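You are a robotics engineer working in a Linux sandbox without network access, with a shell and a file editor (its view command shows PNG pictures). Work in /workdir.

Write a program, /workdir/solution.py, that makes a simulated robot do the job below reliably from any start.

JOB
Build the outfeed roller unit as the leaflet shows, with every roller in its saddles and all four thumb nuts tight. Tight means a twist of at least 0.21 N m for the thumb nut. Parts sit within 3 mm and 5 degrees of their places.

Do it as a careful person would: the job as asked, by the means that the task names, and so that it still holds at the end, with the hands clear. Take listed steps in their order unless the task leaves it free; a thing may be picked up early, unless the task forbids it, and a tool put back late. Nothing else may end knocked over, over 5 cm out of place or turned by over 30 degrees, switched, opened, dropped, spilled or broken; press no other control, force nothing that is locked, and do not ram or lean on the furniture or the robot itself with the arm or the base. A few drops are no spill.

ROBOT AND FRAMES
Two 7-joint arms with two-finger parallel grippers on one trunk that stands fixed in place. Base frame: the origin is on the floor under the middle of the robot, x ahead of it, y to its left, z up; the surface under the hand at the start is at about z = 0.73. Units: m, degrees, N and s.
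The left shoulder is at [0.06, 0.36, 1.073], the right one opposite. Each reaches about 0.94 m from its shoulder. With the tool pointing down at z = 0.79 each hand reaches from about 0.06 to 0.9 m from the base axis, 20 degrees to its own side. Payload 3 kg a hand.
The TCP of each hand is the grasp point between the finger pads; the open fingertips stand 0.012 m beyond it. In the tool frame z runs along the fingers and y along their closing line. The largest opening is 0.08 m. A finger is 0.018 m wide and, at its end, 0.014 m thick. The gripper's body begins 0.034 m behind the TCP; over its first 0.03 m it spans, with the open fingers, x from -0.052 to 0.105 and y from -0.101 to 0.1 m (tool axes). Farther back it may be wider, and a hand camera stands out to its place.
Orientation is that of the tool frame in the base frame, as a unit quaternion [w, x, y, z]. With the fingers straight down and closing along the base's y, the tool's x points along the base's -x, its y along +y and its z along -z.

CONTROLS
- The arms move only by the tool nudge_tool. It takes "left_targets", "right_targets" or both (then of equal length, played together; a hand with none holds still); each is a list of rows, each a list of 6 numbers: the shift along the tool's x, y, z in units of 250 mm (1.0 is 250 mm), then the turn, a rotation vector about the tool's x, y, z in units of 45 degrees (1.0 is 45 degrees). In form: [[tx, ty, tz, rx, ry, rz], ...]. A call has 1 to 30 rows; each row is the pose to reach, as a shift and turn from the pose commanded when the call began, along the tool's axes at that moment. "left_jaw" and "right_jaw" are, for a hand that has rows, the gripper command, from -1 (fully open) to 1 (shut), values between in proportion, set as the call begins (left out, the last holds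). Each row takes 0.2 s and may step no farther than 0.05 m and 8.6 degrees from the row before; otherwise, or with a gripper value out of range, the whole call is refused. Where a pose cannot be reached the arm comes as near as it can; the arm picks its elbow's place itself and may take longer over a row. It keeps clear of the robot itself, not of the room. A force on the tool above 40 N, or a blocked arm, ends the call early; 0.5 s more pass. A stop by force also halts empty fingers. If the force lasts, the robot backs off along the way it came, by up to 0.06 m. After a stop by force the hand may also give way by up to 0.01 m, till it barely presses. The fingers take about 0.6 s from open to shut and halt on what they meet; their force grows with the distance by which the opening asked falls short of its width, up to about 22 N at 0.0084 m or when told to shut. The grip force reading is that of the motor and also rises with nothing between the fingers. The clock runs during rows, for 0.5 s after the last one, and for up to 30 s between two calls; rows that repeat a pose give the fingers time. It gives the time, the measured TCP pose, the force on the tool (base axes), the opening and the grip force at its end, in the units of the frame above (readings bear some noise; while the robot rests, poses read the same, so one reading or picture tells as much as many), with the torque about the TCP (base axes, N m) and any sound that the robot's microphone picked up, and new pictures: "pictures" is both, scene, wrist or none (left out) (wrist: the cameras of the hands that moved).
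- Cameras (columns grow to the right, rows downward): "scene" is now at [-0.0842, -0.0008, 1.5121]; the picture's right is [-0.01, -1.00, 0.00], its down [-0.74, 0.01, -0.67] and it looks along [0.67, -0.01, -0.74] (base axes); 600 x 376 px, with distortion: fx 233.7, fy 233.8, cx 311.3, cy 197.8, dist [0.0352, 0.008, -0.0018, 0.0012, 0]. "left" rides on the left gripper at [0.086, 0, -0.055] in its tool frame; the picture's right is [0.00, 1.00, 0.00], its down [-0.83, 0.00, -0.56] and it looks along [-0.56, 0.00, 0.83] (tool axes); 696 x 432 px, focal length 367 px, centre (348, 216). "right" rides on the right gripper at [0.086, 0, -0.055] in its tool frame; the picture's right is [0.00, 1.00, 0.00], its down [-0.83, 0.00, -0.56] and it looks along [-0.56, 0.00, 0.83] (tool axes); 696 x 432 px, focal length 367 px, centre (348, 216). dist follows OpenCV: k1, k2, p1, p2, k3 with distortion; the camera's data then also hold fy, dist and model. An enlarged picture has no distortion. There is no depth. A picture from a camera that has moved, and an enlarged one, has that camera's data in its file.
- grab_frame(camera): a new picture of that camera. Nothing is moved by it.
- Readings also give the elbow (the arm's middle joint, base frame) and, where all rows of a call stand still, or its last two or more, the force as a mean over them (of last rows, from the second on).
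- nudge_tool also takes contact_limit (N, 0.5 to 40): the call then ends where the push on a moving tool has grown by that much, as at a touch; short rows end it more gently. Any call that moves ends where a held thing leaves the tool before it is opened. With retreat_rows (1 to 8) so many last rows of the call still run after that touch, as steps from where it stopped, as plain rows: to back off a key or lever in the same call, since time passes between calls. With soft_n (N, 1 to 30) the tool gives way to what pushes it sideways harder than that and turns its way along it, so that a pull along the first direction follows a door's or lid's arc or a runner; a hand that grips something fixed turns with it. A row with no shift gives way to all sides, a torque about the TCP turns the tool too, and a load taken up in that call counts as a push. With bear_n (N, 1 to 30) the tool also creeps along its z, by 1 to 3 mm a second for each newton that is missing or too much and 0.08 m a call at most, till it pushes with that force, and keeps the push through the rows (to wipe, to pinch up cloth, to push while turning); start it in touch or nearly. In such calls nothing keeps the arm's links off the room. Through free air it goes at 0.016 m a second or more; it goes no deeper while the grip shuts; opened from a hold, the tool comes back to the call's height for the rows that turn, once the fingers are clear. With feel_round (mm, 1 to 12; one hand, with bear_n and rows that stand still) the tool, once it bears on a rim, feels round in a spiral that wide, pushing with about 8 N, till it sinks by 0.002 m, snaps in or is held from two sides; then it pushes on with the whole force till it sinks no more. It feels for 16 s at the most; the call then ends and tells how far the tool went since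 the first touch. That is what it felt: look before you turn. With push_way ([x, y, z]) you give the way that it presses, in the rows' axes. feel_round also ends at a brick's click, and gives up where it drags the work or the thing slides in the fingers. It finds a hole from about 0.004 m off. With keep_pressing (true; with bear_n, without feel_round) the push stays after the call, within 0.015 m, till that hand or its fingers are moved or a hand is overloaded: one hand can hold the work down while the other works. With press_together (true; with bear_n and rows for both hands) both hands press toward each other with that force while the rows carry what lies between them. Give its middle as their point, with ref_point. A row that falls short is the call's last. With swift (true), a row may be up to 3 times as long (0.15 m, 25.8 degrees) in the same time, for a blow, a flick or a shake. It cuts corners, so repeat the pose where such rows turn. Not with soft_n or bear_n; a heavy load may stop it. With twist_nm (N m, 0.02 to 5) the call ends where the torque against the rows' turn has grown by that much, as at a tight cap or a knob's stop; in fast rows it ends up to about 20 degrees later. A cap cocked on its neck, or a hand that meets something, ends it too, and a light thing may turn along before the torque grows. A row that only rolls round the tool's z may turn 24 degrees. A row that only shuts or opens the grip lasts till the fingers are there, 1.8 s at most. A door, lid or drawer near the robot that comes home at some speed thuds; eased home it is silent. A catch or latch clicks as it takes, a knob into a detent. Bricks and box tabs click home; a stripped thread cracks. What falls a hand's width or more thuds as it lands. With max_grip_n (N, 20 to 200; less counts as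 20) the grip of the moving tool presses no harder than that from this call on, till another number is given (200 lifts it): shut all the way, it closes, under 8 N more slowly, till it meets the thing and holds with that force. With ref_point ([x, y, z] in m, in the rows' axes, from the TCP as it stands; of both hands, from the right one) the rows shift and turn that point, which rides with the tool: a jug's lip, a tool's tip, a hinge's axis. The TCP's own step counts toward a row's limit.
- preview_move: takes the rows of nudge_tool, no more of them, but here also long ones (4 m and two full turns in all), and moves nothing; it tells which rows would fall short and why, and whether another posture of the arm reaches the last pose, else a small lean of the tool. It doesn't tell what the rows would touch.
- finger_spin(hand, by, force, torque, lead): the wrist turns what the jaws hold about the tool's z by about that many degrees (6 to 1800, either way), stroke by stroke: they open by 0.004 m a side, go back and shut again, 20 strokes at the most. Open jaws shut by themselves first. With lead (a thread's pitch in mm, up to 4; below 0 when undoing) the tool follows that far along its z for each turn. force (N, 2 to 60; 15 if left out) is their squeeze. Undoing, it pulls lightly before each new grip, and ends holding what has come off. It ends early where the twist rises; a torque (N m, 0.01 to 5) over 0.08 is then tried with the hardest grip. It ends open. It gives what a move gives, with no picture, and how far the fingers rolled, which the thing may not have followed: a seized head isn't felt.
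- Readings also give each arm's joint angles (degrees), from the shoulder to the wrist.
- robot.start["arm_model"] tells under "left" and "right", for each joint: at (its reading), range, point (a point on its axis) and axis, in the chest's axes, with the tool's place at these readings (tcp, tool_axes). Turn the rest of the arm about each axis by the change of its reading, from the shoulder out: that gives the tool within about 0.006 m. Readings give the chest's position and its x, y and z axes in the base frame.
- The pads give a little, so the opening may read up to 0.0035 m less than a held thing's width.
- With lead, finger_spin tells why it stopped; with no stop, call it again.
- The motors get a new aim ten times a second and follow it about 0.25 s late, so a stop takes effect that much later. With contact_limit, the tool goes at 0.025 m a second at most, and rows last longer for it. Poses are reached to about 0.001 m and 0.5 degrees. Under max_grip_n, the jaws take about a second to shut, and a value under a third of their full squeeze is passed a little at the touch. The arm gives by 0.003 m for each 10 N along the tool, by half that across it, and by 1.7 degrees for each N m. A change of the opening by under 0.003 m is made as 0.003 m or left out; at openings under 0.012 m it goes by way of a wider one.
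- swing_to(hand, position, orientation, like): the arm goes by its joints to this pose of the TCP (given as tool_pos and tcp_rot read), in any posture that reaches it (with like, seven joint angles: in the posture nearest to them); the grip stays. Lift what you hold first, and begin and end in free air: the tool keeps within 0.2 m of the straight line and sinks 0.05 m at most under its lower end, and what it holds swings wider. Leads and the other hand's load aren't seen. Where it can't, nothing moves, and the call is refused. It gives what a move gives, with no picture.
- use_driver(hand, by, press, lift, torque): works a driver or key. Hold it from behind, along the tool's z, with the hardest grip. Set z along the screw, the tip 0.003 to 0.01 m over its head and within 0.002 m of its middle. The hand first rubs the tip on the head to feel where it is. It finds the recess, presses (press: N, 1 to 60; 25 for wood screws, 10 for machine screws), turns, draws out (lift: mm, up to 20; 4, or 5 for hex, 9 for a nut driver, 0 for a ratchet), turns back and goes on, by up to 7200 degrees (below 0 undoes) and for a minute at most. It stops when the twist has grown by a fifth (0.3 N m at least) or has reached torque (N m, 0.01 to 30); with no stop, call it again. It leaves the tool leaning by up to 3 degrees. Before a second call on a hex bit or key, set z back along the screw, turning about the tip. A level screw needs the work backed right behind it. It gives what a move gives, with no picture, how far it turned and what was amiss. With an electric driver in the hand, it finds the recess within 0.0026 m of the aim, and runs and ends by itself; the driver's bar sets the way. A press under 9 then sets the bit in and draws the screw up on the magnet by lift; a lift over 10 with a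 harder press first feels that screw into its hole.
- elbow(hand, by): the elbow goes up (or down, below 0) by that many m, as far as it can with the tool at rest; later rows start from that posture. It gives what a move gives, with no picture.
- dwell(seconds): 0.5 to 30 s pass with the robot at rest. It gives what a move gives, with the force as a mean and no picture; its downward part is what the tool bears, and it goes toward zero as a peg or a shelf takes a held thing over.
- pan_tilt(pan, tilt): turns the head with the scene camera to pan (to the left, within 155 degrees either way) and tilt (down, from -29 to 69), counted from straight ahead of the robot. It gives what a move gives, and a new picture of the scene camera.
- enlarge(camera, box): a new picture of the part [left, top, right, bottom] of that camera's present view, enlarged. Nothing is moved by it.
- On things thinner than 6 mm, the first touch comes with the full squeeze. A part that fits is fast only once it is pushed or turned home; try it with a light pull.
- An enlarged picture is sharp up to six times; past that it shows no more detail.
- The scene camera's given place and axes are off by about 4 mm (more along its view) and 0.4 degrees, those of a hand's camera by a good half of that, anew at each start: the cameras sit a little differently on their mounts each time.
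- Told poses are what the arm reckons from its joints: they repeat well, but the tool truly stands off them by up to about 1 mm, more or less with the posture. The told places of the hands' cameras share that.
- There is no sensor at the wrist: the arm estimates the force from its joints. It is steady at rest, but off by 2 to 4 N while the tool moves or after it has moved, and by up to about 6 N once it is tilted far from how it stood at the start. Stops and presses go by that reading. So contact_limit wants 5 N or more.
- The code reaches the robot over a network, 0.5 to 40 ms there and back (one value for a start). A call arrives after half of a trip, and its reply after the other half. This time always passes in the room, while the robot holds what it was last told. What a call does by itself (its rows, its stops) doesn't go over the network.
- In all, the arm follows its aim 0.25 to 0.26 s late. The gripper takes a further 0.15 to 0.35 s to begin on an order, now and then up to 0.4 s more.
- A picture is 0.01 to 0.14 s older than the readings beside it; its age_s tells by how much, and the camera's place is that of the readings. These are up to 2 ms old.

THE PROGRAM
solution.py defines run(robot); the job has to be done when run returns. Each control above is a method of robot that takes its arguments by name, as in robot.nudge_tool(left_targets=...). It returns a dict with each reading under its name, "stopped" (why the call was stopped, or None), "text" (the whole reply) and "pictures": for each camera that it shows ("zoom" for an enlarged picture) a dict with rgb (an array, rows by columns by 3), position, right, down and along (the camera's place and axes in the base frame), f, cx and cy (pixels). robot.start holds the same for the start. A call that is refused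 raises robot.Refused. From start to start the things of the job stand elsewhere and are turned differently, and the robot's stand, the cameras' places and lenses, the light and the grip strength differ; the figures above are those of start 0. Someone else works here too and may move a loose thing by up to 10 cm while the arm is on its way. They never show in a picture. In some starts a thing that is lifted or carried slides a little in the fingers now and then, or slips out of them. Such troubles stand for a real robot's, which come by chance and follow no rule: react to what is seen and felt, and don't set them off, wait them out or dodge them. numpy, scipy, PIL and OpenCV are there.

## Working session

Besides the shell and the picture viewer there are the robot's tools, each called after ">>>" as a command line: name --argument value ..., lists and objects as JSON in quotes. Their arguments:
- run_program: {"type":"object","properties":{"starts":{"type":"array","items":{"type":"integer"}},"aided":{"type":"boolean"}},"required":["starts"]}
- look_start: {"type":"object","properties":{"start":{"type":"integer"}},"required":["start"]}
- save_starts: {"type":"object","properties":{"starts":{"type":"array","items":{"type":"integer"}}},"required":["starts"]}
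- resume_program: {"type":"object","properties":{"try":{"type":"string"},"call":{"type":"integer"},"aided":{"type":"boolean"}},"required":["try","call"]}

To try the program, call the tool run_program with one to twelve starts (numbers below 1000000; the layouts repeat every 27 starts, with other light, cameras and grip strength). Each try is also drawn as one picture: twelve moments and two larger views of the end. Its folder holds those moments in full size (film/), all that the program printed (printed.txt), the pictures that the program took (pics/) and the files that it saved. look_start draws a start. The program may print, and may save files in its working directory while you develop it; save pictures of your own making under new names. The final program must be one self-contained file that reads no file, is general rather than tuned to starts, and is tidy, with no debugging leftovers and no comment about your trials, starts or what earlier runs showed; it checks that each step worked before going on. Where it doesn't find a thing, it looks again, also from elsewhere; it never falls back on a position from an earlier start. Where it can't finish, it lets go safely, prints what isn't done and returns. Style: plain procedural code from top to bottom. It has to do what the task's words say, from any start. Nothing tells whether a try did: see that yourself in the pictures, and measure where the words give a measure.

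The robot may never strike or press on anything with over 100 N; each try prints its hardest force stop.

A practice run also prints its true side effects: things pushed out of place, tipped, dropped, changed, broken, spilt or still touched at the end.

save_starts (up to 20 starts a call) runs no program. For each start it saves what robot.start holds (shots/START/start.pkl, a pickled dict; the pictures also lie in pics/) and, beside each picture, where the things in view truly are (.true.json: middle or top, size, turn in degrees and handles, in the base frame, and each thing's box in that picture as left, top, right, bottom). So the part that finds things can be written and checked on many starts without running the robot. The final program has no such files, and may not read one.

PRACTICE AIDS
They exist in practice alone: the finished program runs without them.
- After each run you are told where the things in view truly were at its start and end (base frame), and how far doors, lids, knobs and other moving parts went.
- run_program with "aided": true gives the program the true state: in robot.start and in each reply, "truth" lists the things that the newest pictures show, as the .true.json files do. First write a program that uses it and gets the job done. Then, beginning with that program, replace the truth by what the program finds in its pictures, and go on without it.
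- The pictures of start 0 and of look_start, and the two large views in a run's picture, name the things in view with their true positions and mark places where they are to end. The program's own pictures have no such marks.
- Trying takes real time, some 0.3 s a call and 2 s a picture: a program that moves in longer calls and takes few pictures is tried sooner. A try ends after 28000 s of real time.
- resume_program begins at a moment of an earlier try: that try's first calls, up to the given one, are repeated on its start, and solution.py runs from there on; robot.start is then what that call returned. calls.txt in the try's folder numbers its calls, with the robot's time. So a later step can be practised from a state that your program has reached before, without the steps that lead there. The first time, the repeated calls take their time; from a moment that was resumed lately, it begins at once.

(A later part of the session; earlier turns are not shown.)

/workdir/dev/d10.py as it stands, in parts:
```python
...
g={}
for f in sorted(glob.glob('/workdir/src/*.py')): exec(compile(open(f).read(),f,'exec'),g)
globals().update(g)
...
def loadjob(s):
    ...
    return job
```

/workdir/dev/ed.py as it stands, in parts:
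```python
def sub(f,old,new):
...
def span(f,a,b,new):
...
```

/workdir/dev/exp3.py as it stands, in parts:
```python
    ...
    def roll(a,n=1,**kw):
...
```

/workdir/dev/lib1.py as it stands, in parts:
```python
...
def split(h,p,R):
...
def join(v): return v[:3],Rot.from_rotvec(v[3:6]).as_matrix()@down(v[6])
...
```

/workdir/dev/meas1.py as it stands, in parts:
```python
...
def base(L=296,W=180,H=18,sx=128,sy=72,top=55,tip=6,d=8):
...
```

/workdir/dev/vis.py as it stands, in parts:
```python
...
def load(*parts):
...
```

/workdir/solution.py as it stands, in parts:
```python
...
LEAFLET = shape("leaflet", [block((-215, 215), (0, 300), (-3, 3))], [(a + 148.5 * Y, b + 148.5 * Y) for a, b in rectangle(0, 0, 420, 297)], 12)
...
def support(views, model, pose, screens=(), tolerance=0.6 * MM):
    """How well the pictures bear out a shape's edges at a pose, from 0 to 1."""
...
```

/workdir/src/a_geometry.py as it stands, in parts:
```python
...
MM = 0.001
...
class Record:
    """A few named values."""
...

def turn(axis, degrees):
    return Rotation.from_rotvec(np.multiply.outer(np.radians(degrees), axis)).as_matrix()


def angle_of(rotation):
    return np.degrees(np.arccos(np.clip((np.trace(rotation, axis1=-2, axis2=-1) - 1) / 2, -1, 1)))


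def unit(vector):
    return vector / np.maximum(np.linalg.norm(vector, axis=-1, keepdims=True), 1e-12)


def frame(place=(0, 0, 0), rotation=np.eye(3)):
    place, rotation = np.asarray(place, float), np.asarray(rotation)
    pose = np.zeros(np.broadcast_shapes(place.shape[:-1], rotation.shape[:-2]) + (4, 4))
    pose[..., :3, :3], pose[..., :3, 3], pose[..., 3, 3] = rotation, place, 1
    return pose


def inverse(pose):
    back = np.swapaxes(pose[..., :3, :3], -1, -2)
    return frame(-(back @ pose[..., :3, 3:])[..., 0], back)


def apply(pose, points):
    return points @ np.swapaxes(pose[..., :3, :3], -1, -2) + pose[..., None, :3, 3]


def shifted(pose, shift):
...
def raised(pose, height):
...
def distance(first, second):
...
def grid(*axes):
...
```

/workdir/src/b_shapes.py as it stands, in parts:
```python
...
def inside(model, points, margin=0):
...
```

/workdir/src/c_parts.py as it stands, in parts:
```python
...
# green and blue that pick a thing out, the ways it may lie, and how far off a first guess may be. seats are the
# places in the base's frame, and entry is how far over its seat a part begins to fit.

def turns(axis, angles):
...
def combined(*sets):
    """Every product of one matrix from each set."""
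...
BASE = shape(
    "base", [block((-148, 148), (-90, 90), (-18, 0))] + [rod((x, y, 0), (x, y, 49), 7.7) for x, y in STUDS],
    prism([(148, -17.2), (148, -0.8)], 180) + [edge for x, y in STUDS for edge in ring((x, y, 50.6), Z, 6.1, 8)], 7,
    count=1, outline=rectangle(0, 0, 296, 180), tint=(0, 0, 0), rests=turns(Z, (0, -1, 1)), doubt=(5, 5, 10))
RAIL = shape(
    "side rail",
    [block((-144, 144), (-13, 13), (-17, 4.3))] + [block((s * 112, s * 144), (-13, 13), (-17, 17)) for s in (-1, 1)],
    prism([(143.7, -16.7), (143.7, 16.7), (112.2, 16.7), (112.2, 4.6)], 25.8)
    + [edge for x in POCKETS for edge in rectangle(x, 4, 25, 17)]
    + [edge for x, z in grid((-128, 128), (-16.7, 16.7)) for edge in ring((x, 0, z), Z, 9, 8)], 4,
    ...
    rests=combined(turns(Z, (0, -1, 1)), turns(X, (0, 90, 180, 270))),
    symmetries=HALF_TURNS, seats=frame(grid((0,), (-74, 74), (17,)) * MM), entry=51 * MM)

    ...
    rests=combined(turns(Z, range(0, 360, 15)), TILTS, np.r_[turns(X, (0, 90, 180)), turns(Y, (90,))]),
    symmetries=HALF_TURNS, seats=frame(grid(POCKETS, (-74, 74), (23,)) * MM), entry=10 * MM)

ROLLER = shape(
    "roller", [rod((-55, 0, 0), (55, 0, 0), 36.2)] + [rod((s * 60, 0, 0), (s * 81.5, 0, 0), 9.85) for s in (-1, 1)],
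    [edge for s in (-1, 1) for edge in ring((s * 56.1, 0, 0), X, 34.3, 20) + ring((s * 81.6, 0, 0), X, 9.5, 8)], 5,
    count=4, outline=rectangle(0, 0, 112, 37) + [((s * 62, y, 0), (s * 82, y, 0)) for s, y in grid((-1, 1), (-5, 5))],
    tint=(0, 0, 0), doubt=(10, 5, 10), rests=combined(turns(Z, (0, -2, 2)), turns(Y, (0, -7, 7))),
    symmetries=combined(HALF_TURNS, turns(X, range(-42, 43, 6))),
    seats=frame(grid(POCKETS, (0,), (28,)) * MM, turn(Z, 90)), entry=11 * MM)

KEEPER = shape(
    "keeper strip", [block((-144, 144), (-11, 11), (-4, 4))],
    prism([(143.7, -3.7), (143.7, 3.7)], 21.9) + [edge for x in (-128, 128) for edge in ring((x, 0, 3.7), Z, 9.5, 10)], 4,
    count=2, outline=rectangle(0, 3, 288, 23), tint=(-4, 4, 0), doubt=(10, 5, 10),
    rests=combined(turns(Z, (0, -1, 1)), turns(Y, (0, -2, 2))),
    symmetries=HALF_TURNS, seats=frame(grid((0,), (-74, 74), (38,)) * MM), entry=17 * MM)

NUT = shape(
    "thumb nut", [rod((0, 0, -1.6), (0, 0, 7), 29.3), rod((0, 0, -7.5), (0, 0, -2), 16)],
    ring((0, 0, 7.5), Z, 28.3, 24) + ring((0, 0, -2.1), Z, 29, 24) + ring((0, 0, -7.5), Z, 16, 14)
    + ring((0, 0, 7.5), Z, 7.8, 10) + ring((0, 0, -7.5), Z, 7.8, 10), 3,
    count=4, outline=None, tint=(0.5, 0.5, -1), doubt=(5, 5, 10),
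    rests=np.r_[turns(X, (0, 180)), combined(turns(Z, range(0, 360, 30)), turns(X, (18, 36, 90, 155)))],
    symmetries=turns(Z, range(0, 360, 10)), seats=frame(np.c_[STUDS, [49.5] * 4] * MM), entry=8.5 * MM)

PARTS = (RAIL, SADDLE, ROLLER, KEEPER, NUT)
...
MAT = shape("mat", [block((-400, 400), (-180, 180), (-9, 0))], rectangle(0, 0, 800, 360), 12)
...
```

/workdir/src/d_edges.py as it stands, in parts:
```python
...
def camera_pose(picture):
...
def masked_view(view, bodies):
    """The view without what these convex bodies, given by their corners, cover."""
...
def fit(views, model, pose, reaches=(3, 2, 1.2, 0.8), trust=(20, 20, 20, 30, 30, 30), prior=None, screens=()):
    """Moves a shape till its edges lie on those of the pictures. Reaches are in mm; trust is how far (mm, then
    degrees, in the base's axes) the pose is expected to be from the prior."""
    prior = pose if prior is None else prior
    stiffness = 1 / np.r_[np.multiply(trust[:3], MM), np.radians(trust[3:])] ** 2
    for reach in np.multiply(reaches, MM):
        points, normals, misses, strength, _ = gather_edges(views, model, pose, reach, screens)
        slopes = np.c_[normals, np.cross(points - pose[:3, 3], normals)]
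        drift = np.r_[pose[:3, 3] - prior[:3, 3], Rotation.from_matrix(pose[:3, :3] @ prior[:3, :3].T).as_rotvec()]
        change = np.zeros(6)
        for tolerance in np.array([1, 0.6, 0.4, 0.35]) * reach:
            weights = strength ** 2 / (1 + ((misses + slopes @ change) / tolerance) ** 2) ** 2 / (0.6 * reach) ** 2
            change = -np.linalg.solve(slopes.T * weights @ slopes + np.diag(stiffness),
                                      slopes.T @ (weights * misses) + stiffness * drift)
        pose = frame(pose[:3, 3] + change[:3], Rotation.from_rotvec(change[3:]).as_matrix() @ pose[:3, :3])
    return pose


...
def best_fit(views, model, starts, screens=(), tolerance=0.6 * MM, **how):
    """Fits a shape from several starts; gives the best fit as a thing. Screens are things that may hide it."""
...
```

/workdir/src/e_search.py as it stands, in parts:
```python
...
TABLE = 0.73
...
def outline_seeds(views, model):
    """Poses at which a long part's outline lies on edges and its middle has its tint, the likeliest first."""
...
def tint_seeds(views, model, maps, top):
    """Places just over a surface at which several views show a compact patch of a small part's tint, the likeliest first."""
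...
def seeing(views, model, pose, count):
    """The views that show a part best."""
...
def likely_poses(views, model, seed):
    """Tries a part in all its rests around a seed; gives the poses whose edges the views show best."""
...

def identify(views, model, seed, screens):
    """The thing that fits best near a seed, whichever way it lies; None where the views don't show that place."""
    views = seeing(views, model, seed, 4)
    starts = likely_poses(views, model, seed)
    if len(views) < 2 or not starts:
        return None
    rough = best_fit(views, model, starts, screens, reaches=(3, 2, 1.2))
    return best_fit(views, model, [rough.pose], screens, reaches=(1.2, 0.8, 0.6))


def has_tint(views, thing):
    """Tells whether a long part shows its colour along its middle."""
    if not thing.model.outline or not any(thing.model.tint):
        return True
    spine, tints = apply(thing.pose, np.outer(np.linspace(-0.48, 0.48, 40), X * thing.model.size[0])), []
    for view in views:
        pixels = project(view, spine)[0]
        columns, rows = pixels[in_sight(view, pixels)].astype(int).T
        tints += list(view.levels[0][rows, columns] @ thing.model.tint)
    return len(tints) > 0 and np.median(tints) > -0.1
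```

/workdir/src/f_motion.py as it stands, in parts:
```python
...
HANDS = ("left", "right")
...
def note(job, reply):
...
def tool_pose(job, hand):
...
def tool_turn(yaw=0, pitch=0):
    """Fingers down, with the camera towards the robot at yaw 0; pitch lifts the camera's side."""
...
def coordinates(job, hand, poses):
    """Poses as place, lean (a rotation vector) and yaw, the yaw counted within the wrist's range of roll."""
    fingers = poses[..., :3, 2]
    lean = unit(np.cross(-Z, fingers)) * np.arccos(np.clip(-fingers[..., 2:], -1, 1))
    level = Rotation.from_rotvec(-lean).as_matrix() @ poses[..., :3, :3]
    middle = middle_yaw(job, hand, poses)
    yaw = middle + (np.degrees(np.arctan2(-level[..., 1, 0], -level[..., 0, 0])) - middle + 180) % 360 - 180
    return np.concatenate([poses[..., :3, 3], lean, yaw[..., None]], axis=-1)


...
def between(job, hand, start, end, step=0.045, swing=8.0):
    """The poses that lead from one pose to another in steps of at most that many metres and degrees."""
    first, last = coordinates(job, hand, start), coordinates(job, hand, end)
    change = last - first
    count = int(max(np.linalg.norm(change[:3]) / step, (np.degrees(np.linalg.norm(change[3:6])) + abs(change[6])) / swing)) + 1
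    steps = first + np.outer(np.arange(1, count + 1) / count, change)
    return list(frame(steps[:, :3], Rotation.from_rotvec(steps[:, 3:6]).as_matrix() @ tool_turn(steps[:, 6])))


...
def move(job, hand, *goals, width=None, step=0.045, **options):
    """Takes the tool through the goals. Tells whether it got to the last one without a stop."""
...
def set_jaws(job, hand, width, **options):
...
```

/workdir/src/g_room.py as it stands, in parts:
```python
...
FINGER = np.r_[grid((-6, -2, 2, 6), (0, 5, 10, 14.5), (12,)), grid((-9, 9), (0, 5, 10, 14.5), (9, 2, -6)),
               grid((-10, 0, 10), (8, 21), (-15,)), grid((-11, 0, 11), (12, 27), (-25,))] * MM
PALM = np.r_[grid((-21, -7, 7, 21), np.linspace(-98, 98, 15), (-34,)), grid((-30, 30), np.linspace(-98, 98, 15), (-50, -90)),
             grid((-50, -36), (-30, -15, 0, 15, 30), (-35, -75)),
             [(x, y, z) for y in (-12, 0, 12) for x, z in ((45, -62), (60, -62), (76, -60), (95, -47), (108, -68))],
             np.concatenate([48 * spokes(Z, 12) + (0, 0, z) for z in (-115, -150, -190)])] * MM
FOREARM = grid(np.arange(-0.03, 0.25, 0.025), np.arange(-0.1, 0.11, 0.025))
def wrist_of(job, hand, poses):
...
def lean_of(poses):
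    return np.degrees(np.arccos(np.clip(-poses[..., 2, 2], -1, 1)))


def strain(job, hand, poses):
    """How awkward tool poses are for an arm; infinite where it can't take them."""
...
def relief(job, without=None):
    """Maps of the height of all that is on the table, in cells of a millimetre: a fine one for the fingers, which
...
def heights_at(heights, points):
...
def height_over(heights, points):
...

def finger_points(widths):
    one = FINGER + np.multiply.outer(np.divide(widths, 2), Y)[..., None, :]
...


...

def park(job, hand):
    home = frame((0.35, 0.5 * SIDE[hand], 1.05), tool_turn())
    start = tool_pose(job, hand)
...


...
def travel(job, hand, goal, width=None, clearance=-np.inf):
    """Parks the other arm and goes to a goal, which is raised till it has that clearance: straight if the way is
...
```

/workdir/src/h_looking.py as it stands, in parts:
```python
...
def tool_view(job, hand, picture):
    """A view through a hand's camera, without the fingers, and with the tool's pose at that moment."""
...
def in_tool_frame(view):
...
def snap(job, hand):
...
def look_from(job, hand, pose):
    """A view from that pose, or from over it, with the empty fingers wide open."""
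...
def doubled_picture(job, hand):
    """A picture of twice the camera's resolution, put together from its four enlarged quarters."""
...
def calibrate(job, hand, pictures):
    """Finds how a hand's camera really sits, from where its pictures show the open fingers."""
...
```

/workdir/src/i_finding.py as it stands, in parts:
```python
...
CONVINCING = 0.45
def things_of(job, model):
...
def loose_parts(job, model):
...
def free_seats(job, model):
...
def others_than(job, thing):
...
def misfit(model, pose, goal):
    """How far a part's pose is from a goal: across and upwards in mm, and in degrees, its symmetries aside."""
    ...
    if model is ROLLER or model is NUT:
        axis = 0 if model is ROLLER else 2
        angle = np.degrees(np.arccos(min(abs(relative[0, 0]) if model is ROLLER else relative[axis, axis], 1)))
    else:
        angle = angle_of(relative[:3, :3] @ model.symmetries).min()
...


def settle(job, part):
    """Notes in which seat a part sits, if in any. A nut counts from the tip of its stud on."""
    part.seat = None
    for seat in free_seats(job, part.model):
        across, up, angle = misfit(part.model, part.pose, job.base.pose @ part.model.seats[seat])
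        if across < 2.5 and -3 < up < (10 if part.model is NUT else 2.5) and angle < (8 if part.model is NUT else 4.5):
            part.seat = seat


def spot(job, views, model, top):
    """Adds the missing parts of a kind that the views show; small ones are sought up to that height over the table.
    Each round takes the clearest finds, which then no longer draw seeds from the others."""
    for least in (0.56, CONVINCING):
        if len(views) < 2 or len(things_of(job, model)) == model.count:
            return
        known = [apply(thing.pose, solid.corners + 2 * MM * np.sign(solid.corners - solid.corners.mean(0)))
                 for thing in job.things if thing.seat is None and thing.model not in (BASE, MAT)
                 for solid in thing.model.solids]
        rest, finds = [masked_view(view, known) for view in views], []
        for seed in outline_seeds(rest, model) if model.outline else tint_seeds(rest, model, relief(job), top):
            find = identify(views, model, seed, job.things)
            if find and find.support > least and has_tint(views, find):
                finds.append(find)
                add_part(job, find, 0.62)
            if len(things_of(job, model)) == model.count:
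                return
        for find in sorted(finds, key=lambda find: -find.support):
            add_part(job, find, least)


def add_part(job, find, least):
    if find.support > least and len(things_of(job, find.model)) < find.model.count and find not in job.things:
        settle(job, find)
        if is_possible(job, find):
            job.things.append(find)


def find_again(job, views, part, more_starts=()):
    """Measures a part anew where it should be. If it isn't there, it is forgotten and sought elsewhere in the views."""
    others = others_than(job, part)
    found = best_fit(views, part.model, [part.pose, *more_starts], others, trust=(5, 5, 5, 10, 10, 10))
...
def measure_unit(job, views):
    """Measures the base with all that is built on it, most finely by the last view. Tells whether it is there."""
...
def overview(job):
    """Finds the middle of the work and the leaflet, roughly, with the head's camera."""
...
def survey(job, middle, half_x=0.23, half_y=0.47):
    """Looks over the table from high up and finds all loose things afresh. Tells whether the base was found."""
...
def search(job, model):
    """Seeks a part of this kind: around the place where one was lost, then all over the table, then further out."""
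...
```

```bash
cd /workdir; cat > /tmp/e.py <<'E'
from ed import *
sub('a_geometry.py','''def turn(axis, degrees):
    return Rotation.from_rotvec(np.multiply.outer(np.radians(degrees), axis)).as_matrix()


def angle_of(rotation):
    return np.degrees(np.arccos(np.clip((np.trace(rotation, axis1=-2, axis2=-1) - 1) / 2, -1, 1)))


def unit(vector):
    return vector / np.maximum(np.linalg.norm(vector, axis=-1, keepdims=True), 1e-12)
''','''def unit(vector):
    return vector / np.maximum(np.linalg.norm(vector, axis=-1, keepdims=True), 1e-12)


def rotation_by(vector):
    angle, cross = np.linalg.norm(vector, axis=-1)[..., None, None], np.cross(np.eye(3), unit(vector)[..., None, :])
    return np.eye(3) + np.sin(angle) * cross + (1 - np.cos(angle)) * cross @ cross


def turn(axis, degrees):
    return rotation_by(np.multiply.outer(np.radians(degrees), axis))


def arc(cosine):
    return np.degrees(np.arccos(np.clip(cosine, -1, 1)))


def angle_of(rotation):
    return arc((np.trace(rotation, axis1=-2, axis2=-1) - 1) / 2)
''')
sub('d_edges.py','Rotation.from_rotvec(change[3:]).as_matrix()','rotation_by(change[3:])')
sub('f_motion.py','Rotation.from_rotvec(-lean).as_matrix()','rotation_by(-lean)')
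sub('f_motion.py','Rotation.from_rotvec(steps[:, 3:6]).as_matrix()','rotation_by(steps[:, 3:6])')
sub('g_room.py','np.degrees(np.arccos(np.clip(-poses[..., 2, 2], -1, 1)))','arc(-poses[..., 2, 2])')
span('g_room.py','def finger_points','def park','''def finger_room(maps, poses, widths):
    one = FINGER + np.multiply.outer(np.divide(widths, 2), Y)[..., None, :]
    return height_over(maps.fine, apply(poses, np.concatenate([one, one * (1, -1, 1)], axis=-2))) - 1.2 * MM


def headroom(job, hand, maps, poses, widths):
    """How far the tool could sink from these poses before fingers, palm or forearm come too near to something."""
    wrist = wrist_of(job, hand, poses)[..., None, :]
    back = unit(job.shoulders[hand] - wrist)
    underside = wrist + FOREARM[:, :1] * back + FOREARM[:, 1:] * unit(np.cross(back, Z)) - 0.06 * Z
    body = np.concatenate([apply(poses, PALM), underside], axis=-2)
    return np.minimum(finger_room(maps, poses, widths), height_over(maps.coarse, body) - 3 * MM)


''')
sub('c_parts.py','''# places in the base's frame, and entry is how far over its seat a part begins to fit.''','''# places in the base's frame, and entry is how far over its seat a part begins to fit. holds tell where the fingers
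# may take a part: the middle, the way across, the width, and how far beyond the TCP that middle may lie.''')
sub('c_parts.py','entry=51 * MM)','entry=51 * MM,\n    holds=[((0, 0, -6), Y, 26, 8), ((0, 0, -6.3), Z, 21.3, 8), ((0, 0, -6.3), -Z, 21.3, 8)])')
sub('c_parts.py','entry=10 * MM)','entry=10 * MM,\n    holds=[((0, 0, 0), across, width, 15) for across, width in ((Y, 16), (X, 24), (Z, 22), (-Z, 22))])')
sub('c_parts.py','entry=11 * MM)','entry=11 * MM, holds=[((0, 0, 0), Y, 36, 6)])')
sub('c_parts.py','entry=17 * MM)','entry=17 * MM, holds=[((-62, 0, 0), Y, 22, 10)])')
sub('c_parts.py','entry=8.5 * MM)','entry=8.5 * MM,\n    holds=[((0, 0, 0), Y, 29, 10)])')
sub('i_finding.py','''        axis = 0 if model is ROLLER else 2
        angle = np.degrees(np.arccos(min(abs(relative[0, 0]) if model is ROLLER else relative[axis, axis], 1)))
''','''        angle = arc(abs(relative[0, 0]) if model is ROLLER else relative[2, 2])
''')
span('i_finding.py','def settle','def add_part','''def settle(job, part):
    """Notes in which seat a part sits, if in any. A nut counts from the tip of its stud on."""
    part.seat = None
    for seat in free_seats(job, part.model):
        across, up, angle = misfit(part.model, part.pose, job.base.pose @ part.model.seats[seat])
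        if across < 2.5 and -3 < up < (10 if part.model is NUT else 2.5) and angle < (8 if part.model is NUT else 4.5):
            part.seat = seat
    if part.seat is not None and part.model is not NUT:
        part.pose = job.base.pose @ part.model.seats[part.seat]


def bodies_of(things):
    """The corners of the things' solids, with a margin."""
    return [apply(thing.pose, solid.corners + 2 * MM * np.sign(solid.corners - solid.corners.mean(0)))
            for thing in things for solid in thing.model.solids]


def gap_under(maps, part):
    return height_over(maps.fine, apply(part.pose, np.r_[part.model.corners, part.model.points]))


def spot(job, views, model, top):
    """Adds the missing parts of a kind that the views show; small ones are sought up to that height over the table.
    Each round takes the clearest finds, which then no longer draw seeds from the others."""
    for least in (0.56, CONVINCING):
        if len(views) < 2 or len(things_of(job, model)) == model.count:
            return
        known = bodies_of(thing for thing in job.things if thing.seat is None and thing.model not in (BASE, MAT))
        rest, maps, finds = [masked_view(view, known) for view in views], relief(job), []
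        for seed in outline_seeds(rest, model) if model.outline else tint_seeds(rest, model, maps, top):
            find = identify(views, model, seed, job.things)
            if find and find.support > least and has_tint(views, find) and (model.outline or gap_under(maps, find) < 6 * MM):
                finds.append(find)
                add_part(job, find, 0.62)
            if len(things_of(job, model)) == model.count:
                return
        for find in sorted(finds, key=lambda find: -find.support):
            add_part(job, find, least)


''')
span('e_search.py','def identify','def has_tint','''def identify(views, model, seed, screens):
    """The thing that fits best near a seed, whichever way it lies; None where the views don't show that place."""
    views = seeing(views, model, seed, 4)
    starts = likely_poses(views, model, seed)
    if len(views) < 2 or not starts:
        return None
    rough = best_fit(views, model, starts, screens, reaches=(3, 2, 1.2))
    if not model.outline and rough.support > 0.35 and distance(rough.pose, seed) > 4 * MM:
        starts = likely_poses(views, model, frame(rough.pose[:3, 3], seed[:3, :3]))
        rough = best_fit(views, model, starts + [rough.pose], screens, reaches=(3, 2, 1.2))
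    return best_fit(views, model, [rough.pose], screens, reaches=(1.2, 0.8, 0.6))


''')
E
PYTHONPATH=dev python3 /tmp/e.py
cat > src/j_planning.py <<'E'


# ---------------------------------------------------------------- choosing grips and places

PAD = grid(np.arange(-7.5, 8, 1.5), (0,), np.arange(-4.5, 12, 1.5)) * MM
LEEWAYS = np.array([7, 11, 17, 25]) * MM
PITCHES = np.arange(-30, 41, 2.5)
SLACK = combined(turns(Z, (0, -12, 12, -24, 24)), np.r_[[np.eye(3)], turns(X, (-14, 14)), turns(Y, (-14, 14))])


def grips_on(model):
    """The ways to hold a part: tool poses in its frame, the widths held, and costs that grow as less of the pads bears."""
    poses, widths, costs = [], [], []
    for middle, across, width, deepest in model.holds:
        square = frame(np.multiply(middle, MM), np.c_[np.cross(across, np.roll(across, 1)), across, np.roll(across, 1)])
        offsets = grid((0, -4, 4), (0,), [-depth for depth in (3, 5.5, 8, 10, 12.5, 15) if depth <= deepest]) * MM
        grips = combined(square @ frame(rotation=turns(Y, np.arange(0, 360, 7.5))), frame(offsets))
        bearing = np.min([inside(model, apply(grips, PAD + side * (width / 2 - 1.5) * MM * Y)).mean(-1) for side in (-1, 1)], axis=0)
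        for grip, share in zip(grips[bearing > 0.15], bearing[bearing > 0.15]):
            poses.append(grip)
            widths.append(width * MM)
            costs.append(0.6 / share + abs((inverse(grip) @ square)[0, 3]) / 0.005)
    return np.array(poses), np.array(widths), np.array(costs)


def tool_costs(job, hand, maps, poses, widths, least_room):
    """What it costs to put the tool at these poses; infinite where it is out of reach or lacks room."""
    costs = np.where(lean_of(poses) < 56, 0, np.inf)
    costs[costs == 0] = strain(job, hand, poses[costs == 0])
    usable = np.isfinite(costs)
    room = headroom(job, hand, maps, poses[usable], np.broadcast_to(widths, costs.shape)[usable])
    costs[usable] += np.where(room > least_room, np.exp(-np.maximum(room, 0) / (2 * MM)), np.inf)
    return costs


def leeway_at(maps, poses, widths):
    """How much wider than these widths the fingers can open."""
    return LEEWAYS[np.cumprod([finger_room(maps, poses, widths + more) > 0 for more in LEEWAYS[1:]], axis=0).sum(0)]


def seat_places(job, model):
    """The free seats, each as often as it can be taken, and the tool's aim within them."""
    seats = free_seats(job, model)
    return np.repeat(seats, len(model.symmetries)), combined(model.seats[seats], frame(rotation=model.symmetries))


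def seating_costs(job, hand, maps, model, grips, widths, least_room):
    """The cost of each place in the free seats for each grip. A nut has to lie on the tool's axis, to be spun."""
    poses = job.base.pose @ seat_places(job, model)[1][:, None] @ grips
    if model is NUT:
        poses[:, (lean_of(grips) > 4) | (np.linalg.norm(inverse(grips)[:, :2, 3], axis=1) > 1.3 * MM), 2, 2] = 1
    return tool_costs(job, hand, maps, poses, widths + LEEWAYS[0], least_room)


def landing_costs(model, grips):
    """The cost of setting a part down, for each grip and pitch of the tool: it grows with the quarter turns that the
    part still lacks to stand upright, and with the angle by which it drops onto a face."""
    ups = np.einsum("sij,gjk,pk->gpsi", model.symmetries, grips[:, :3, :3], tool_turn(0, PITCHES)[:, 2], optimize=True)
    drop, quarters = arc(abs(ups).max((2, 3))), np.round(arc(ups[..., 2].max(2)) / 90)
    too_far = np.maximum(drop - min(np.degrees(np.arcsin(0.014 / model.size[0])), 28), 0)
    return 12 * quarters + (drop / 15) ** 2 + 10 * too_far + (PITCHES / 25) ** 2


def plan_grip(job, part, hands):
    """The best way to take a part, such that it can go to a seat, or else be set down in a handier way. Small parts
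    may be taken a little askew if need be. The more tries have failed, the more chance has a say."""
    model, maps, plans = part.model, relief(job, part), []
    gap = np.clip(gap_under(maps, part), 0, 3 * MM)
    near = Record(fine=maps.fine + gap, coarse=maps.coarse + gap)
    grips, widths, weakness = grips_on(model)
    for hand, slack in [(hand, slack) for slack in (SLACK[:1], SLACK[1:]) for hand in hands]:
        if len(slack) > 1 and (model.outline or plans and min(plan.cost for plan in plans) < 16):
            continue
        places = frame(part.pose[:3, 3], combined(slack, part.pose[:3, :3] @ model.symmetries[::3 if len(slack) > 1 and model is NUT else 1]))
        poses, all_widths = places[:, None] @ grips, np.broadcast_to(widths, (len(places), len(grips)))
        costs = tool_costs(job, hand, near, poses, widths + LEEWAYS[0], 0)
        usable = np.isfinite(costs)
        costs[usable] += 0.02 / leeway_at(near, poses[usable], all_widths[usable])
        costs += np.repeat((angle_of(slack) / 9) ** 2 + 3 * (len(slack) > 1), len(places) // len(slack))[:, None]
        costs += 1.5 * part.tries * job.chance.random(costs.shape)
        (usable,) = np.nonzero(usable.any(0))
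        if not len(usable):
            continue
        onward = np.minimum(seating_costs(job, hand, maps, model, grips[usable], widths[usable], 0.3 * MM).min(0),
                            7 + landing_costs(model, grips[usable]).min(1))
        total = costs.min(0)[usable] + weakness[usable] + onward
        best = usable[total.argmin()]
        pose = poses[costs[:, best].argmin(), best]
        plans.append(Record(hand=hand, pose=pose, held=inverse(grips[best]), width=widths[best],
                            opening=widths[best] + leeway_at(near, pose, widths[best]),
                            cost=total.min() + 0.3 * (hand != job.hand)))
    return min(plans, key=lambda plan: plan.cost, default=None)


def plan_seat(job, hand):
    """The seat for the carried part and its place there, in the base's frame; None if no seat can be reached."""
    part = job.load
    costs = seating_costs(job, hand, relief(job), part.model, inverse(part.held)[None], np.array([part.width]), -1.5 * MM)[:, 0]
    costs += 1.5 * part.tries * job.chance.random(len(costs))
    return seat_places(job, part.model)[1][costs.argmin()] if np.isfinite(costs.min()) else None


def plan_rest(job, hand):
    """The tool's pose to set the carried part down: on a level place with room around it that both hands reach."""
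    part, maps, count = job.load, relief(job), 4000
    landing = landing_costs(part.model, inverse(part.held)[None])[0]
    choice = job.chance.choice(np.argsort(landing)[:8], count)
    places = frame(apply(job.base.pose, job.chance.uniform((-0.37, -0.16, 0), (0.37, 0.16, 0), (count, 3))),
                   tool_turn(job.chance.uniform(0, 360, count), PITCHES[choice]) @ part.held[:3, :3])
    body = apply(places, np.r_[part.model.corners, part.model.points[::3], 0.5 * part.model.corners])
    poses = raised(places, -height_over(maps.fine, body)) @ inverse(part.held)
    costs = landing[choice] + tool_costs(job, hand, maps, poses, part.width + LEEWAYS[0], 0)
    for margin, cost in ((3, 100), (14, 6), (28, 4)):
        square = np.ones((2 * margin + 1,) * 2)
        level = heights_at(cv2.dilate(maps.fine, square), body).max(1) - heights_at(cv2.erode(maps.fine, square), body).min(1)
        costs += cost * (level > 2.5 * MM)
    upright = frame(poses[:, :3, 3], tool_turn())
    costs += sum(np.minimum(strain(job, either, upright), 4) for either in HANDS) + 4 * distance(poses, tool_pose(job, hand))
    return poses[costs.argmin()] if costs.min() < 100 else part.origin @ inverse(part.held)
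E
cat > src/k_handling.py <<'E'


# ---------------------------------------------------------------- handling the parts

NUDGES = np.array([(0, 0, 0), (0, 0, 0), (1, 0, 0), (-1, 0, 0), (0, 1, 0), (0, -1, 0)]) * 0.8 * MM
TWIST = 0.32


def beside(job, hand, pose, height):
    """A pose over this one and to its side, for a second view."""
    poses = raised(pose @ frame([(0.025, -0.045, 0), (0.025, 0.045, 0), (0, -0.045, 0), (0, 0.045, 0), (0, 0, 0)]), height)
    return poses[np.argmin(np.minimum(strain(job, hand, poses), 50) + (0, 0, 1, 1, 10))]


def is_holding(job, hand):
    return abs(opening(job, hand) - job.load.width + MM) < 3 * MM


def measure_load(job, hand, view):
    """Measures how the carried part sits in the fingers. Tells whether it is held and could be made out."""
    part, views = job.load, [in_tool_frame(view)]
    how = dict(tolerance=0.3 * MM, reaches=(2, 1.2, 0.8, 0.5, 0.3), trust=(3, 0.7, 3, 3, 8, 3))
    if not is_holding(job, hand):
        return False
    found = best_fit(views, part.model, [part.held], **how)
    if found.support < 0.6:
        slides = grid((0, -4, 4), (0,), (0, -4, 4, 8)) * MM
        tips = turns(Y, np.array([0, -1, 1]) * (4 if part.model.outline else 14))
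        starts = [frame(part.held[:3, 3] + slide, tip @ part.held[:3, :3]) for slide in slides for tip in tips]
        rival = best_fit(views, part.model, starts, **how)
        found = rival if rival.support > found.support + 0.05 else found
    if found.support > 0.3:
        part.held = found.pose
    return found.support > 0.3


def carrying_view(job, hand):
    """Measures the carried part, and gives the view without it; None if the part couldn't be measured."""
    view = snap(job, hand)
    if not measure_load(job, hand, view):
        return None
    job.load.pose = view.tool @ job.load.held
    return masked_view(view, bodies_of([job.load]))


def take(job, part):
    """Looks at a part closely, grips it and lifts it. Gives the hand that holds it, or None."""
    plan = plan_grip(job, part, HANDS)
    if plan is None:
        return None
    hand = job.hand = plan.hand
    expected = part.pose
    views = [look_from(job, hand, pose) for pose in (beside(job, hand, plan.pose, 0.09), raised(plan.pose, 0.04))]
    if not find_again(job, views, part) or part.seat is not None or distance(part.pose, expected) > 0.012:
        return None
    plan = plan_grip(job, part, [hand])
    if plan is None or not travel(job, hand, raised(plan.pose, 0.03), plan.opening):
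        return None
    move(job, hand, plan.pose, contact_limit=8)
    if distance(tool_pose(job, hand), plan.pose) < 2.5 * MM:
        set_jaws(job, hand, 0)
        job.things, job.load = others_than(job, part), part
        part.held, part.width, part.origin = plan.held, plan.width, plan.pose @ plan.held
        if is_holding(job, hand):
            move(job, hand, raised(plan.pose, 0.04))
            return hand
        job.things, job.load = job.things + [part], None
        set_jaws(job, hand, plan.opening)
    move(job, hand, raised(plan.pose, 0.04))
    return None


def let_go(job, hand):
    """Opens the fingers, rises, and looks where the part has come to lie."""
    part, pose = job.load, tool_pose(job, hand)
    set_jaws(job, hand, part.width + leeway_at(relief(job), pose, part.width))
    part.pose, job.load = pose @ part.held, None
    job.things.append(part)
    check(job, hand, part)


def check(job, hand, part):
    """Rises from a part and measures it from two sides. Tells whether it is in a seat."""
    pose = tool_pose(job, hand)
    move(job, hand, raised(pose, 0.04))
    views = [look_from(job, hand, pose) for pose in (raised(pose, 0.04), beside(job, hand, pose, 0.08))]
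    if part.model in (RAIL, KEEPER) or part.seat is None:
        measure_unit(job, [masked_view(view, bodies_of([part])) for view in views[::-1]])
    return find_again(job, views, part) and part.seat is not None


def set_down(job, hand):
    """Sets the carried part down on a free place; if it has slipped out, notes where to seek it."""
    if opening(job, hand) > 5 * MM:
        goal = plan_rest(job, hand)
        travel(job, hand, raised(goal, 0.02), clearance=0.01)
    if opening(job, hand) > 5 * MM:
        move(job, hand, raised(goal, 0.004), raised(goal, -0.001), contact_limit=7)
        let_go(job, hand)
    else:
        job.load, job.last_seen = None, tool_pose(job, hand)[:3, 3]


def insert(job, hand):
    """Brings the carried part to a seat and pushes it home. Tells whether it is there."""
    part, entry = job.load, job.load.model.entry
    rest = 7.3 * MM * (part.model is NUT)
    place = plan_seat(job, hand) if carrying_view(job, hand) else None
    if place is None or not travel(job, hand, beside(job, hand, job.base.pose @ place @ inverse(part.held), entry + 0.06), clearance=0.015):
        return False
    far = carrying_view(job, hand)
    if not far or not measure_unit(job, [far]):
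        return False
    for nudge in NUDGES:
        if not travel(job, hand, raised(job.base.pose @ place @ inverse(part.held), entry + 0.012)):
            return False
        near = carrying_view(job, hand)
        if not near or not measure_unit(job, [far, near]) or plan_seat(job, hand) is None:
            return False
        seat = raised(job.base.pose @ place, rest)
        goal = shifted(seat @ inverse(part.held), nudge)
        move(job, hand, raised(goal, entry - rest + 0.004), raised(goal, -0.7 * MM), contact_limit=10)
        if carrying_view(job, hand):
            across, up, angle = misfit(part.model, part.pose, seat)
            if across < 2 and up < 1.8 and angle < 5:
                return True
        move(job, hand, raised(goal, entry + 0.012))
    return False


def spin(job, hand):
    """Spins the nut between the fingers on. Tells whether the twist rose to the torque wanted."""
    reply = note(job, job.robot.finger_spin(hand=hand, by=1800, force=15, torque=TWIST, lead=1.25))
    return "torque asked" in (reply["stopped"] or "")


def tighten(job, hand, nut):
    """Goes on spinning a nut, taking it anew each time, till it is seen to be down and felt to be tight."""
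    for _ in range(6):
        poses = frame(raised(nut.pose, 0.0098)[:3, 3], tool_turn(np.arange(0, 360, 15)))
        goal = poses[np.argmin(strain(job, hand, poses))]
        if not travel(job, hand, raised(goal, 0.025), 0.044) or not move(job, hand, goal, contact_limit=8):
            continue
        resisted = spin(job, hand)
        if not check(job, hand, nut):
            return
        nut.tight = resisted and misfit(NUT, nut.pose, job.base.pose @ NUT.seats[nut.seat])[1] < 1.2
        if nut.tight:
            return


def fit_part(job, part):
    """One try to bring a part nearer to its seat."""
    part.tries += 1
    hand = take(job, part)
    if hand is None:
        return
    if not insert(job, hand):
        set_down(job, hand)
    elif part.model is not NUT:
        let_go(job, hand)
    else:
        spin(job, hand)
        part.held = raised(part.held, 0)
        let_go(job, hand)
        if part.seat is not None:
            tighten(job, hand, part)
E
cat > src/l_job.py <<'E'


# ---------------------------------------------------------------- the job

def begin(robot):
    """Parks the arms and measures how the hands' cameras sit."""
    start = robot.start
    job = Record(robot=robot, readings=dict(start), things=[], base=None, load=None, last_seen=None, floor=TABLE,
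                 hand="right", chance=np.random.default_rng(0), shoulders={}, mounts={}, corrections={}, shots={}, lenses={})
    for hand in HANDS:
        job.shoulders[hand] = np.add(start["arm_model"][hand]["point"][0], start["chest position"])
        job.mounts[hand] = inverse(tool_pose(job, hand)) @ camera_pose(start["pictures"][hand])
        job.corrections[hand], job.shots[hand] = np.eye(4), []
        job.lenses[hand] = in_tool_frame(tool_view(job, hand, start["pictures"][hand]))
    for hand in HANDS:
        park(job, hand)
        calibrate(job, hand, [doubled_picture(job, hand)])
    return job


def build(job):
    middle = overview(job)
    if not survey(job, middle) and not survey(job, middle, 0.33, 0.6):
        return
    for model in PARTS:
        for _ in range(8 + 5 * model.count):
            if not free_seats(job, model):
                break
            if not loose_parts(job, model):
                search(job, model)
            if loose_parts(job, model):
                fit_part(job, min(loose_parts(job, model), key=lambda part: part.tries // 2))
        if free_seats(job, model):
            return


def run(robot):
    job = begin(robot)
    build(job)
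    for hand in HANDS:
        park(job, hand)
    print({model.name: len(free_seats(job, model)) for model in PARTS})
E
cat > dev/t_plan.py <<'E'
import sys; sys.path.insert(0,'/workdir/dev')
from d10 import *
np.set_printoptions(precision=3,suppress=True,linewidth=200)
for s in map(int,sys.argv[1:]):
    job=loadjob(s); t0=time.time(); out=[]
    g['tool_pose']=lambda job,h:job.at
    for m in PARTS:
        for _ in range(30):
            L=loose_parts(job,m)
            if not L: break
            part=L[0]; plan=plan_grip(job,part,HANDS)
            if plan is None: out.append(m.name[:3]+':NONE@%s'%part.pose[:3,3]); job.things.remove(part); continue
            job.things.remove(part); job.load=part; part.held,part.width,part.origin=plan.held,plan.width,part.pose; job.at=plan.pose; job.hand=plan.hand
            place=plan_seat(job,plan.hand)
            d='%s:%s c%.0f w%d+%d l%.0f'%(m.name.split()[-1][:3],plan.hand[0],plan.cost,plan.width*1e3,round((plan.opening-plan.width)*1e3),lean_of(plan.pose))
            if place is not None:
                part.pose=job.base.pose@place; d+='/%.0f'%lean_of(part.pose@inverse(part.held)); job.things.append(part); settle(job,part)
            else:
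                goal=plan_rest(job,plan.hand); P=goal@part.held; u=P[2,:3]
                if m is NUT: f=np.r_[unit(u[:2]),0] if abs(u[2])<.707 else Z*np.sign(u[2])
                elif m is ROLLER: f=u
                else: f=np.eye(3)[abs(u).argmax()]*np.sign(u[abs(u).argmax()])
                R=Rotation.align_vectors([Z],[P[:3,:3]@f])[0].as_matrix()@P[:3,:3]
                part.pose=frame(P[:3,3],R); part.pose=raised(part.pose,-gap_under(relief(job),part))
                d+=' REST l%.0f drop%.0f up%.0f %s'%(lean_of(goal),arc(u@f),arc(f[2]),np.round((part.pose-job.base.pose)[:3,3]*1e3).astype(int)); job.things.insert(1,part)
                part.n=getattr(part,'n',0)+1
                if part.n>3: job.things.remove(part); d+=' GIVEUP'
            job.load=None; out.append(d)
    print('start',s,'%.0fs'%(time.time()-t0),' | '.join(out),flush=True)
E
python3 dev/t_plan.py 0 3
```

```text
start 0 11s rai:l c6 w26+17 l15/15 | rai:l c2 w26+25 l0/0 | sad:l c2 w24+25 l1/0 | sad:l c2 w24+25 l0/0 | sad:l c13 w16+25 l22/8 | sad:l c8 w24+25 l28/30 | sad:r c5 w16+25 l1/0 | sad:l c3 w24+25 l1/0 | sad:r c5 w16+17 l4/0 | sad:r c25 w24+25 l29 REST l30 drop23 up90 [-130 -239  -11] | sad:r c16 w24+25 l22 REST l40 drop28 up0 [-134 -240   -8] | sad:l c5 w16+25 l0/0 | rol:l c2 w36+25 l1/0 | rol:l c2 w36+25 l2/0 | rol:l c2 w36+25 l1/0 | rol:l c2 w36+25 l8/7 | str:r c2 w22+25 l1/0 | str:r c2 w22+25 l1/0 | nut:r c2 w29+25 l2/0 | nut:r c12 w29+25 l22 REST l13 drop10 up0 [ -41 -200  -12] | nut:r c2 w29+25 l0/0 | nut:r c2 w29+25 l2/0 | nut:r c11 w29+25 l18 REST l15 drop7 up0 [ -72 -239  -12] | nut:l c3 w29+25 l0/0
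start 3 8s rai:r c2 w26+25 l0/0 | sid:NONE@[ 0.922 -0.182  0.742] | sad:l c12 w24+25 l44/45 | sad:l c13 w24+25 l36/53 | sad:r c19 w24+25 l30/45 | sad:r c2 w24+25 l1/0 | sad:r c19 w24+25 l21 REST l40 drop28 up0 [17 54 11] | sad:r c2 w16+25 l0/0 | sad:r c4 w16+25 l0/0 | sad:r c6 w16+11 l8/8 | sad:r c6 w16+25 l15/15 | rol:l c2 w36+25 l2/0 | rol:l c2 w36+25 l8/8 | rol:r c2 w36+25 l0/0 | rol:l c5 w36+25 l24/23 | str:r c2 w22+25 l1/0 | str:r c2 w22+25 l0/0 | nut:r c2 w29+25 l2/0 | nut:r c2 w29+25 l0/0 | nut:r c3 w29+25 l2/0 | nut:r c13 w29+25 l21 REST l13 drop10 up0 [-141   42  -12] | nut:r c10 w29+25 l7 REST l7 drop0 up0 [-147    6  -12] | nut:l c6 w29+25 l0/0
```

```bash
cd /workdir; cat > dev/trace.py <<'E'


import pickle, time, traceback
np.set_printoptions(precision=1, suppress=True, linewidth=200)
S = Record(calls=0, pics=3, job=None, truth=[], states={}, t0=time.time())
MODELS = {m.name: m for m in (*PARTS, BASE, MAT, RACK, STICKS, LEAFLET)}
def say(*a): print('[%d c%d p%d]' % (S.job.readings['t'] if S.job else 0, S.calls, S.pics), *a, flush=True)
class Proxy:
    def __init__(s, r): s.r = r; s.start = r.start; s.Refused = r.Refused
    def __getattr__(s, n):
        f = getattr(s.r, n)
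        def call(**k):
            r = f(**k); S.calls += 1; S.pics += len(r.get('pictures') or {})
            if r.get('pictures') and r.get('truth'): S.truth = r['truth']
            if r.get('stopped'): say('   STOP', n, r['stopped'][:150])
            if 'sound' in r['text'].lower() or 'thud' in r['text']: say('   SOUND', [l for l in r['text'].splitlines() if 'sound' in l.lower() or 'thud' in l])
            if n == 'finger_spin': say('   spin', r.get('fingers rolled'), r.get('strokes'))
            return r
        return call
def wrap(name, after=None, before=None):
    f = globals()[name]
    def w(*a, **k):
        c = before(*a, **k) if before else None
        r = f(*a, **k)
        if after: after(r, c, *a, **k)
        return r
    globals()[name] = w
def mm(v): return np.round(np.asarray(v) * 1e3, 1)
def rv(R): return np.round(Rotation.from_matrix(R).as_rotvec(degrees=True), 1)
def terr(part):
    T = [t for t in S.truth if part.model.name.split()[-1] in t['name']]
    if not T: return ''
    e = min((part.pose[:3, 3] - t['centre'] for t in T), key=np.linalg.norm)
    return 'terr %s' % mm(e) if np.linalg.norm(e) < .03 else 'terr -'
def pack(job):
    d = {k: v for k, v in vars(job).items() if k not in ('robot', 'things', 'base', 'shots', 'lenses', 'readings', 'load')}
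    d['things'] = [{**vars(t), 'model': t.model.name} for t in job.things]
    d['lenses'] = {h: {**vars(l), 'levels': None, 'open': cv2.imencode('.png', l.open)[1]} for h, l in job.lenses.items()}
    return pickle.dumps(d)
def unpack(robot, blob):
    d = pickle.loads(blob)
    job = Record(**d); job.robot = robot; job.readings = dict(robot.start); job.load = None; job.shots = {h: [] for h in HANDS}
    job.things = [Record(**{**t, 'model': MODELS[t['model']]}) for t in d['things']]; job.base = things_of(job, BASE)[0]
    job.lenses = {h: Record(**{**l, 'open': cv2.imdecode(l['open'], 0)}) for h, l in d['lenses'].items()}
    return job
def b_fit(job, part):
    S.states[S.calls] = pack(job)
    say('==', part.model.name, 'try', part.tries, 'at', mm(part.pose[:3, 3]).astype(int), 'up', part.pose[2, :3].round(1), 'real %.0f' % (time.time() - S.t0))
wrap('fit_part', before=b_fit)
wrap('park', before=lambda job, h: setattr(S, 'job', job))
wrap('plan_grip', lambda p, c, job, part, hands: (p is None or len(hands) == 1) and say(' grip', None if p is None else '%s c%.1f w%.0f+%.0f lean %.0f held %s' % (p.hand, p.cost, p.width * 1e3, (p.opening - p.width) * 1e3, lean_of(p.pose), mm(p.held[:3, 3]))))
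wrap('find_again', lambda r, c, job, v, part, *a: say(' found', r, 'seat', part.seat, 'sup %.2f' % support(v, part.model, part.pose, others_than(job, part)), 'moved', mm((part.pose - c)[:3, 3]), terr(part)), lambda job, v, part, *a: part.pose)
wrap('measure_load', lambda r, c, job, h, v: say('  load', r, 'w%.1f' % (opening(job, h) * 1e3), 'sup %.2f' % support([in_tool_frame(v)], job.load.model, job.load.held, (), .3 * MM), 'd', mm((job.load.held - c)[:3, 3]), rv(job.load.held[:3, :3] @ c[:3, :3].T)), lambda job, h, v: job.load.held)
wrap('measure_unit', lambda r, c, job, v: say('  unit', r, mm((job.base.pose - c)[:3, 3]), np.round(Rotation.from_matrix(job.base.pose[:3, :3] @ c[:3, :3].T).as_rotvec(degrees=True), 2).tolist()), lambda job, v: job.base.pose)
def a_move(r, c, job, h, *g, **k):
    p = tool_pose(job, h); e = mm((p - g[-1])[:3, 3])
    if not r or abs(e).max() > 1.5 or angle_of(p[:3, :3].T @ g[-1][:3, :3]) > 1: say('   move', h, r, 'err', e, rv(p[:3, :3] @ g[-1][:3, :3].T), 'goal', mm(g[-1][:3, 3]).astype(int), 'lean %.0f' % lean_of(g[-1]), job.readings[h + '_joint angles'])
wrap('move', a_move)
for n in ('insert', 'take', 'set_down', 'tighten', 'search'): wrap(n, lambda r, c, job, *a, n=n: say(' ' + n, r))
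wrap('survey', lambda r, c, job, *a: say('survey', r, [(m.name[:3], [int(100 * t.support) for t in things_of(job, m)]) for m in MODELS.values()]))
wrap('add_part', lambda r, c, job, f, l: c < len(job.things) and S.states and say(' added', f.model.name, mm(f.pose[:3, 3]).astype(int), '%.2f' % f.support, terr(f)), lambda job, f, l: len(job.things))
RESUME = None
plain_run = run
def run(robot):
    robot = Proxy(robot)
    if RESUME:
        import base64
        S.calls = RESUME[0]; S.job = unpack(robot, base64.b64decode(RESUME[1]))
        globals().update(begin=lambda r: S.job, overview=lambda job: None)
        real = survey
        def first(job, *a):
            globals()['survey'] = real
            return True
        globals()['survey'] = first
    try: plain_run(robot)
    except Exception: print(traceback.format_exc())
    pickle.dump(S.states, open('states.pkl', 'wb'))
    say('END real %.0f' % (time.time() - S.t0))
    print(' ' * 3000)
E
cat > dev/mk.py <<'E'
import sys,glob,pickle,base64
src=''.join(open(f).read() for f in sorted(glob.glob('/workdir/src/*.py')))
if sys.argv[1:]!=['final']:
    tr=open('/workdir/dev/trace.py').read()
    if len(sys.argv)>2:
        st=pickle.load(open(f'/workdir/runs/{sys.argv[1]}/states.pkl','rb')); c=int(sys.argv[2])
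        tr=tr.replace('RESUME = None','RESUME = (%d, %r)'%(c,base64.b64encode(st[c]).decode()))
    src+=tr
compile(src,'s','exec'); open('/workdir/solution.py','w').write(src)
E
python3 dev/mk.py
```

```text
(no output)
```

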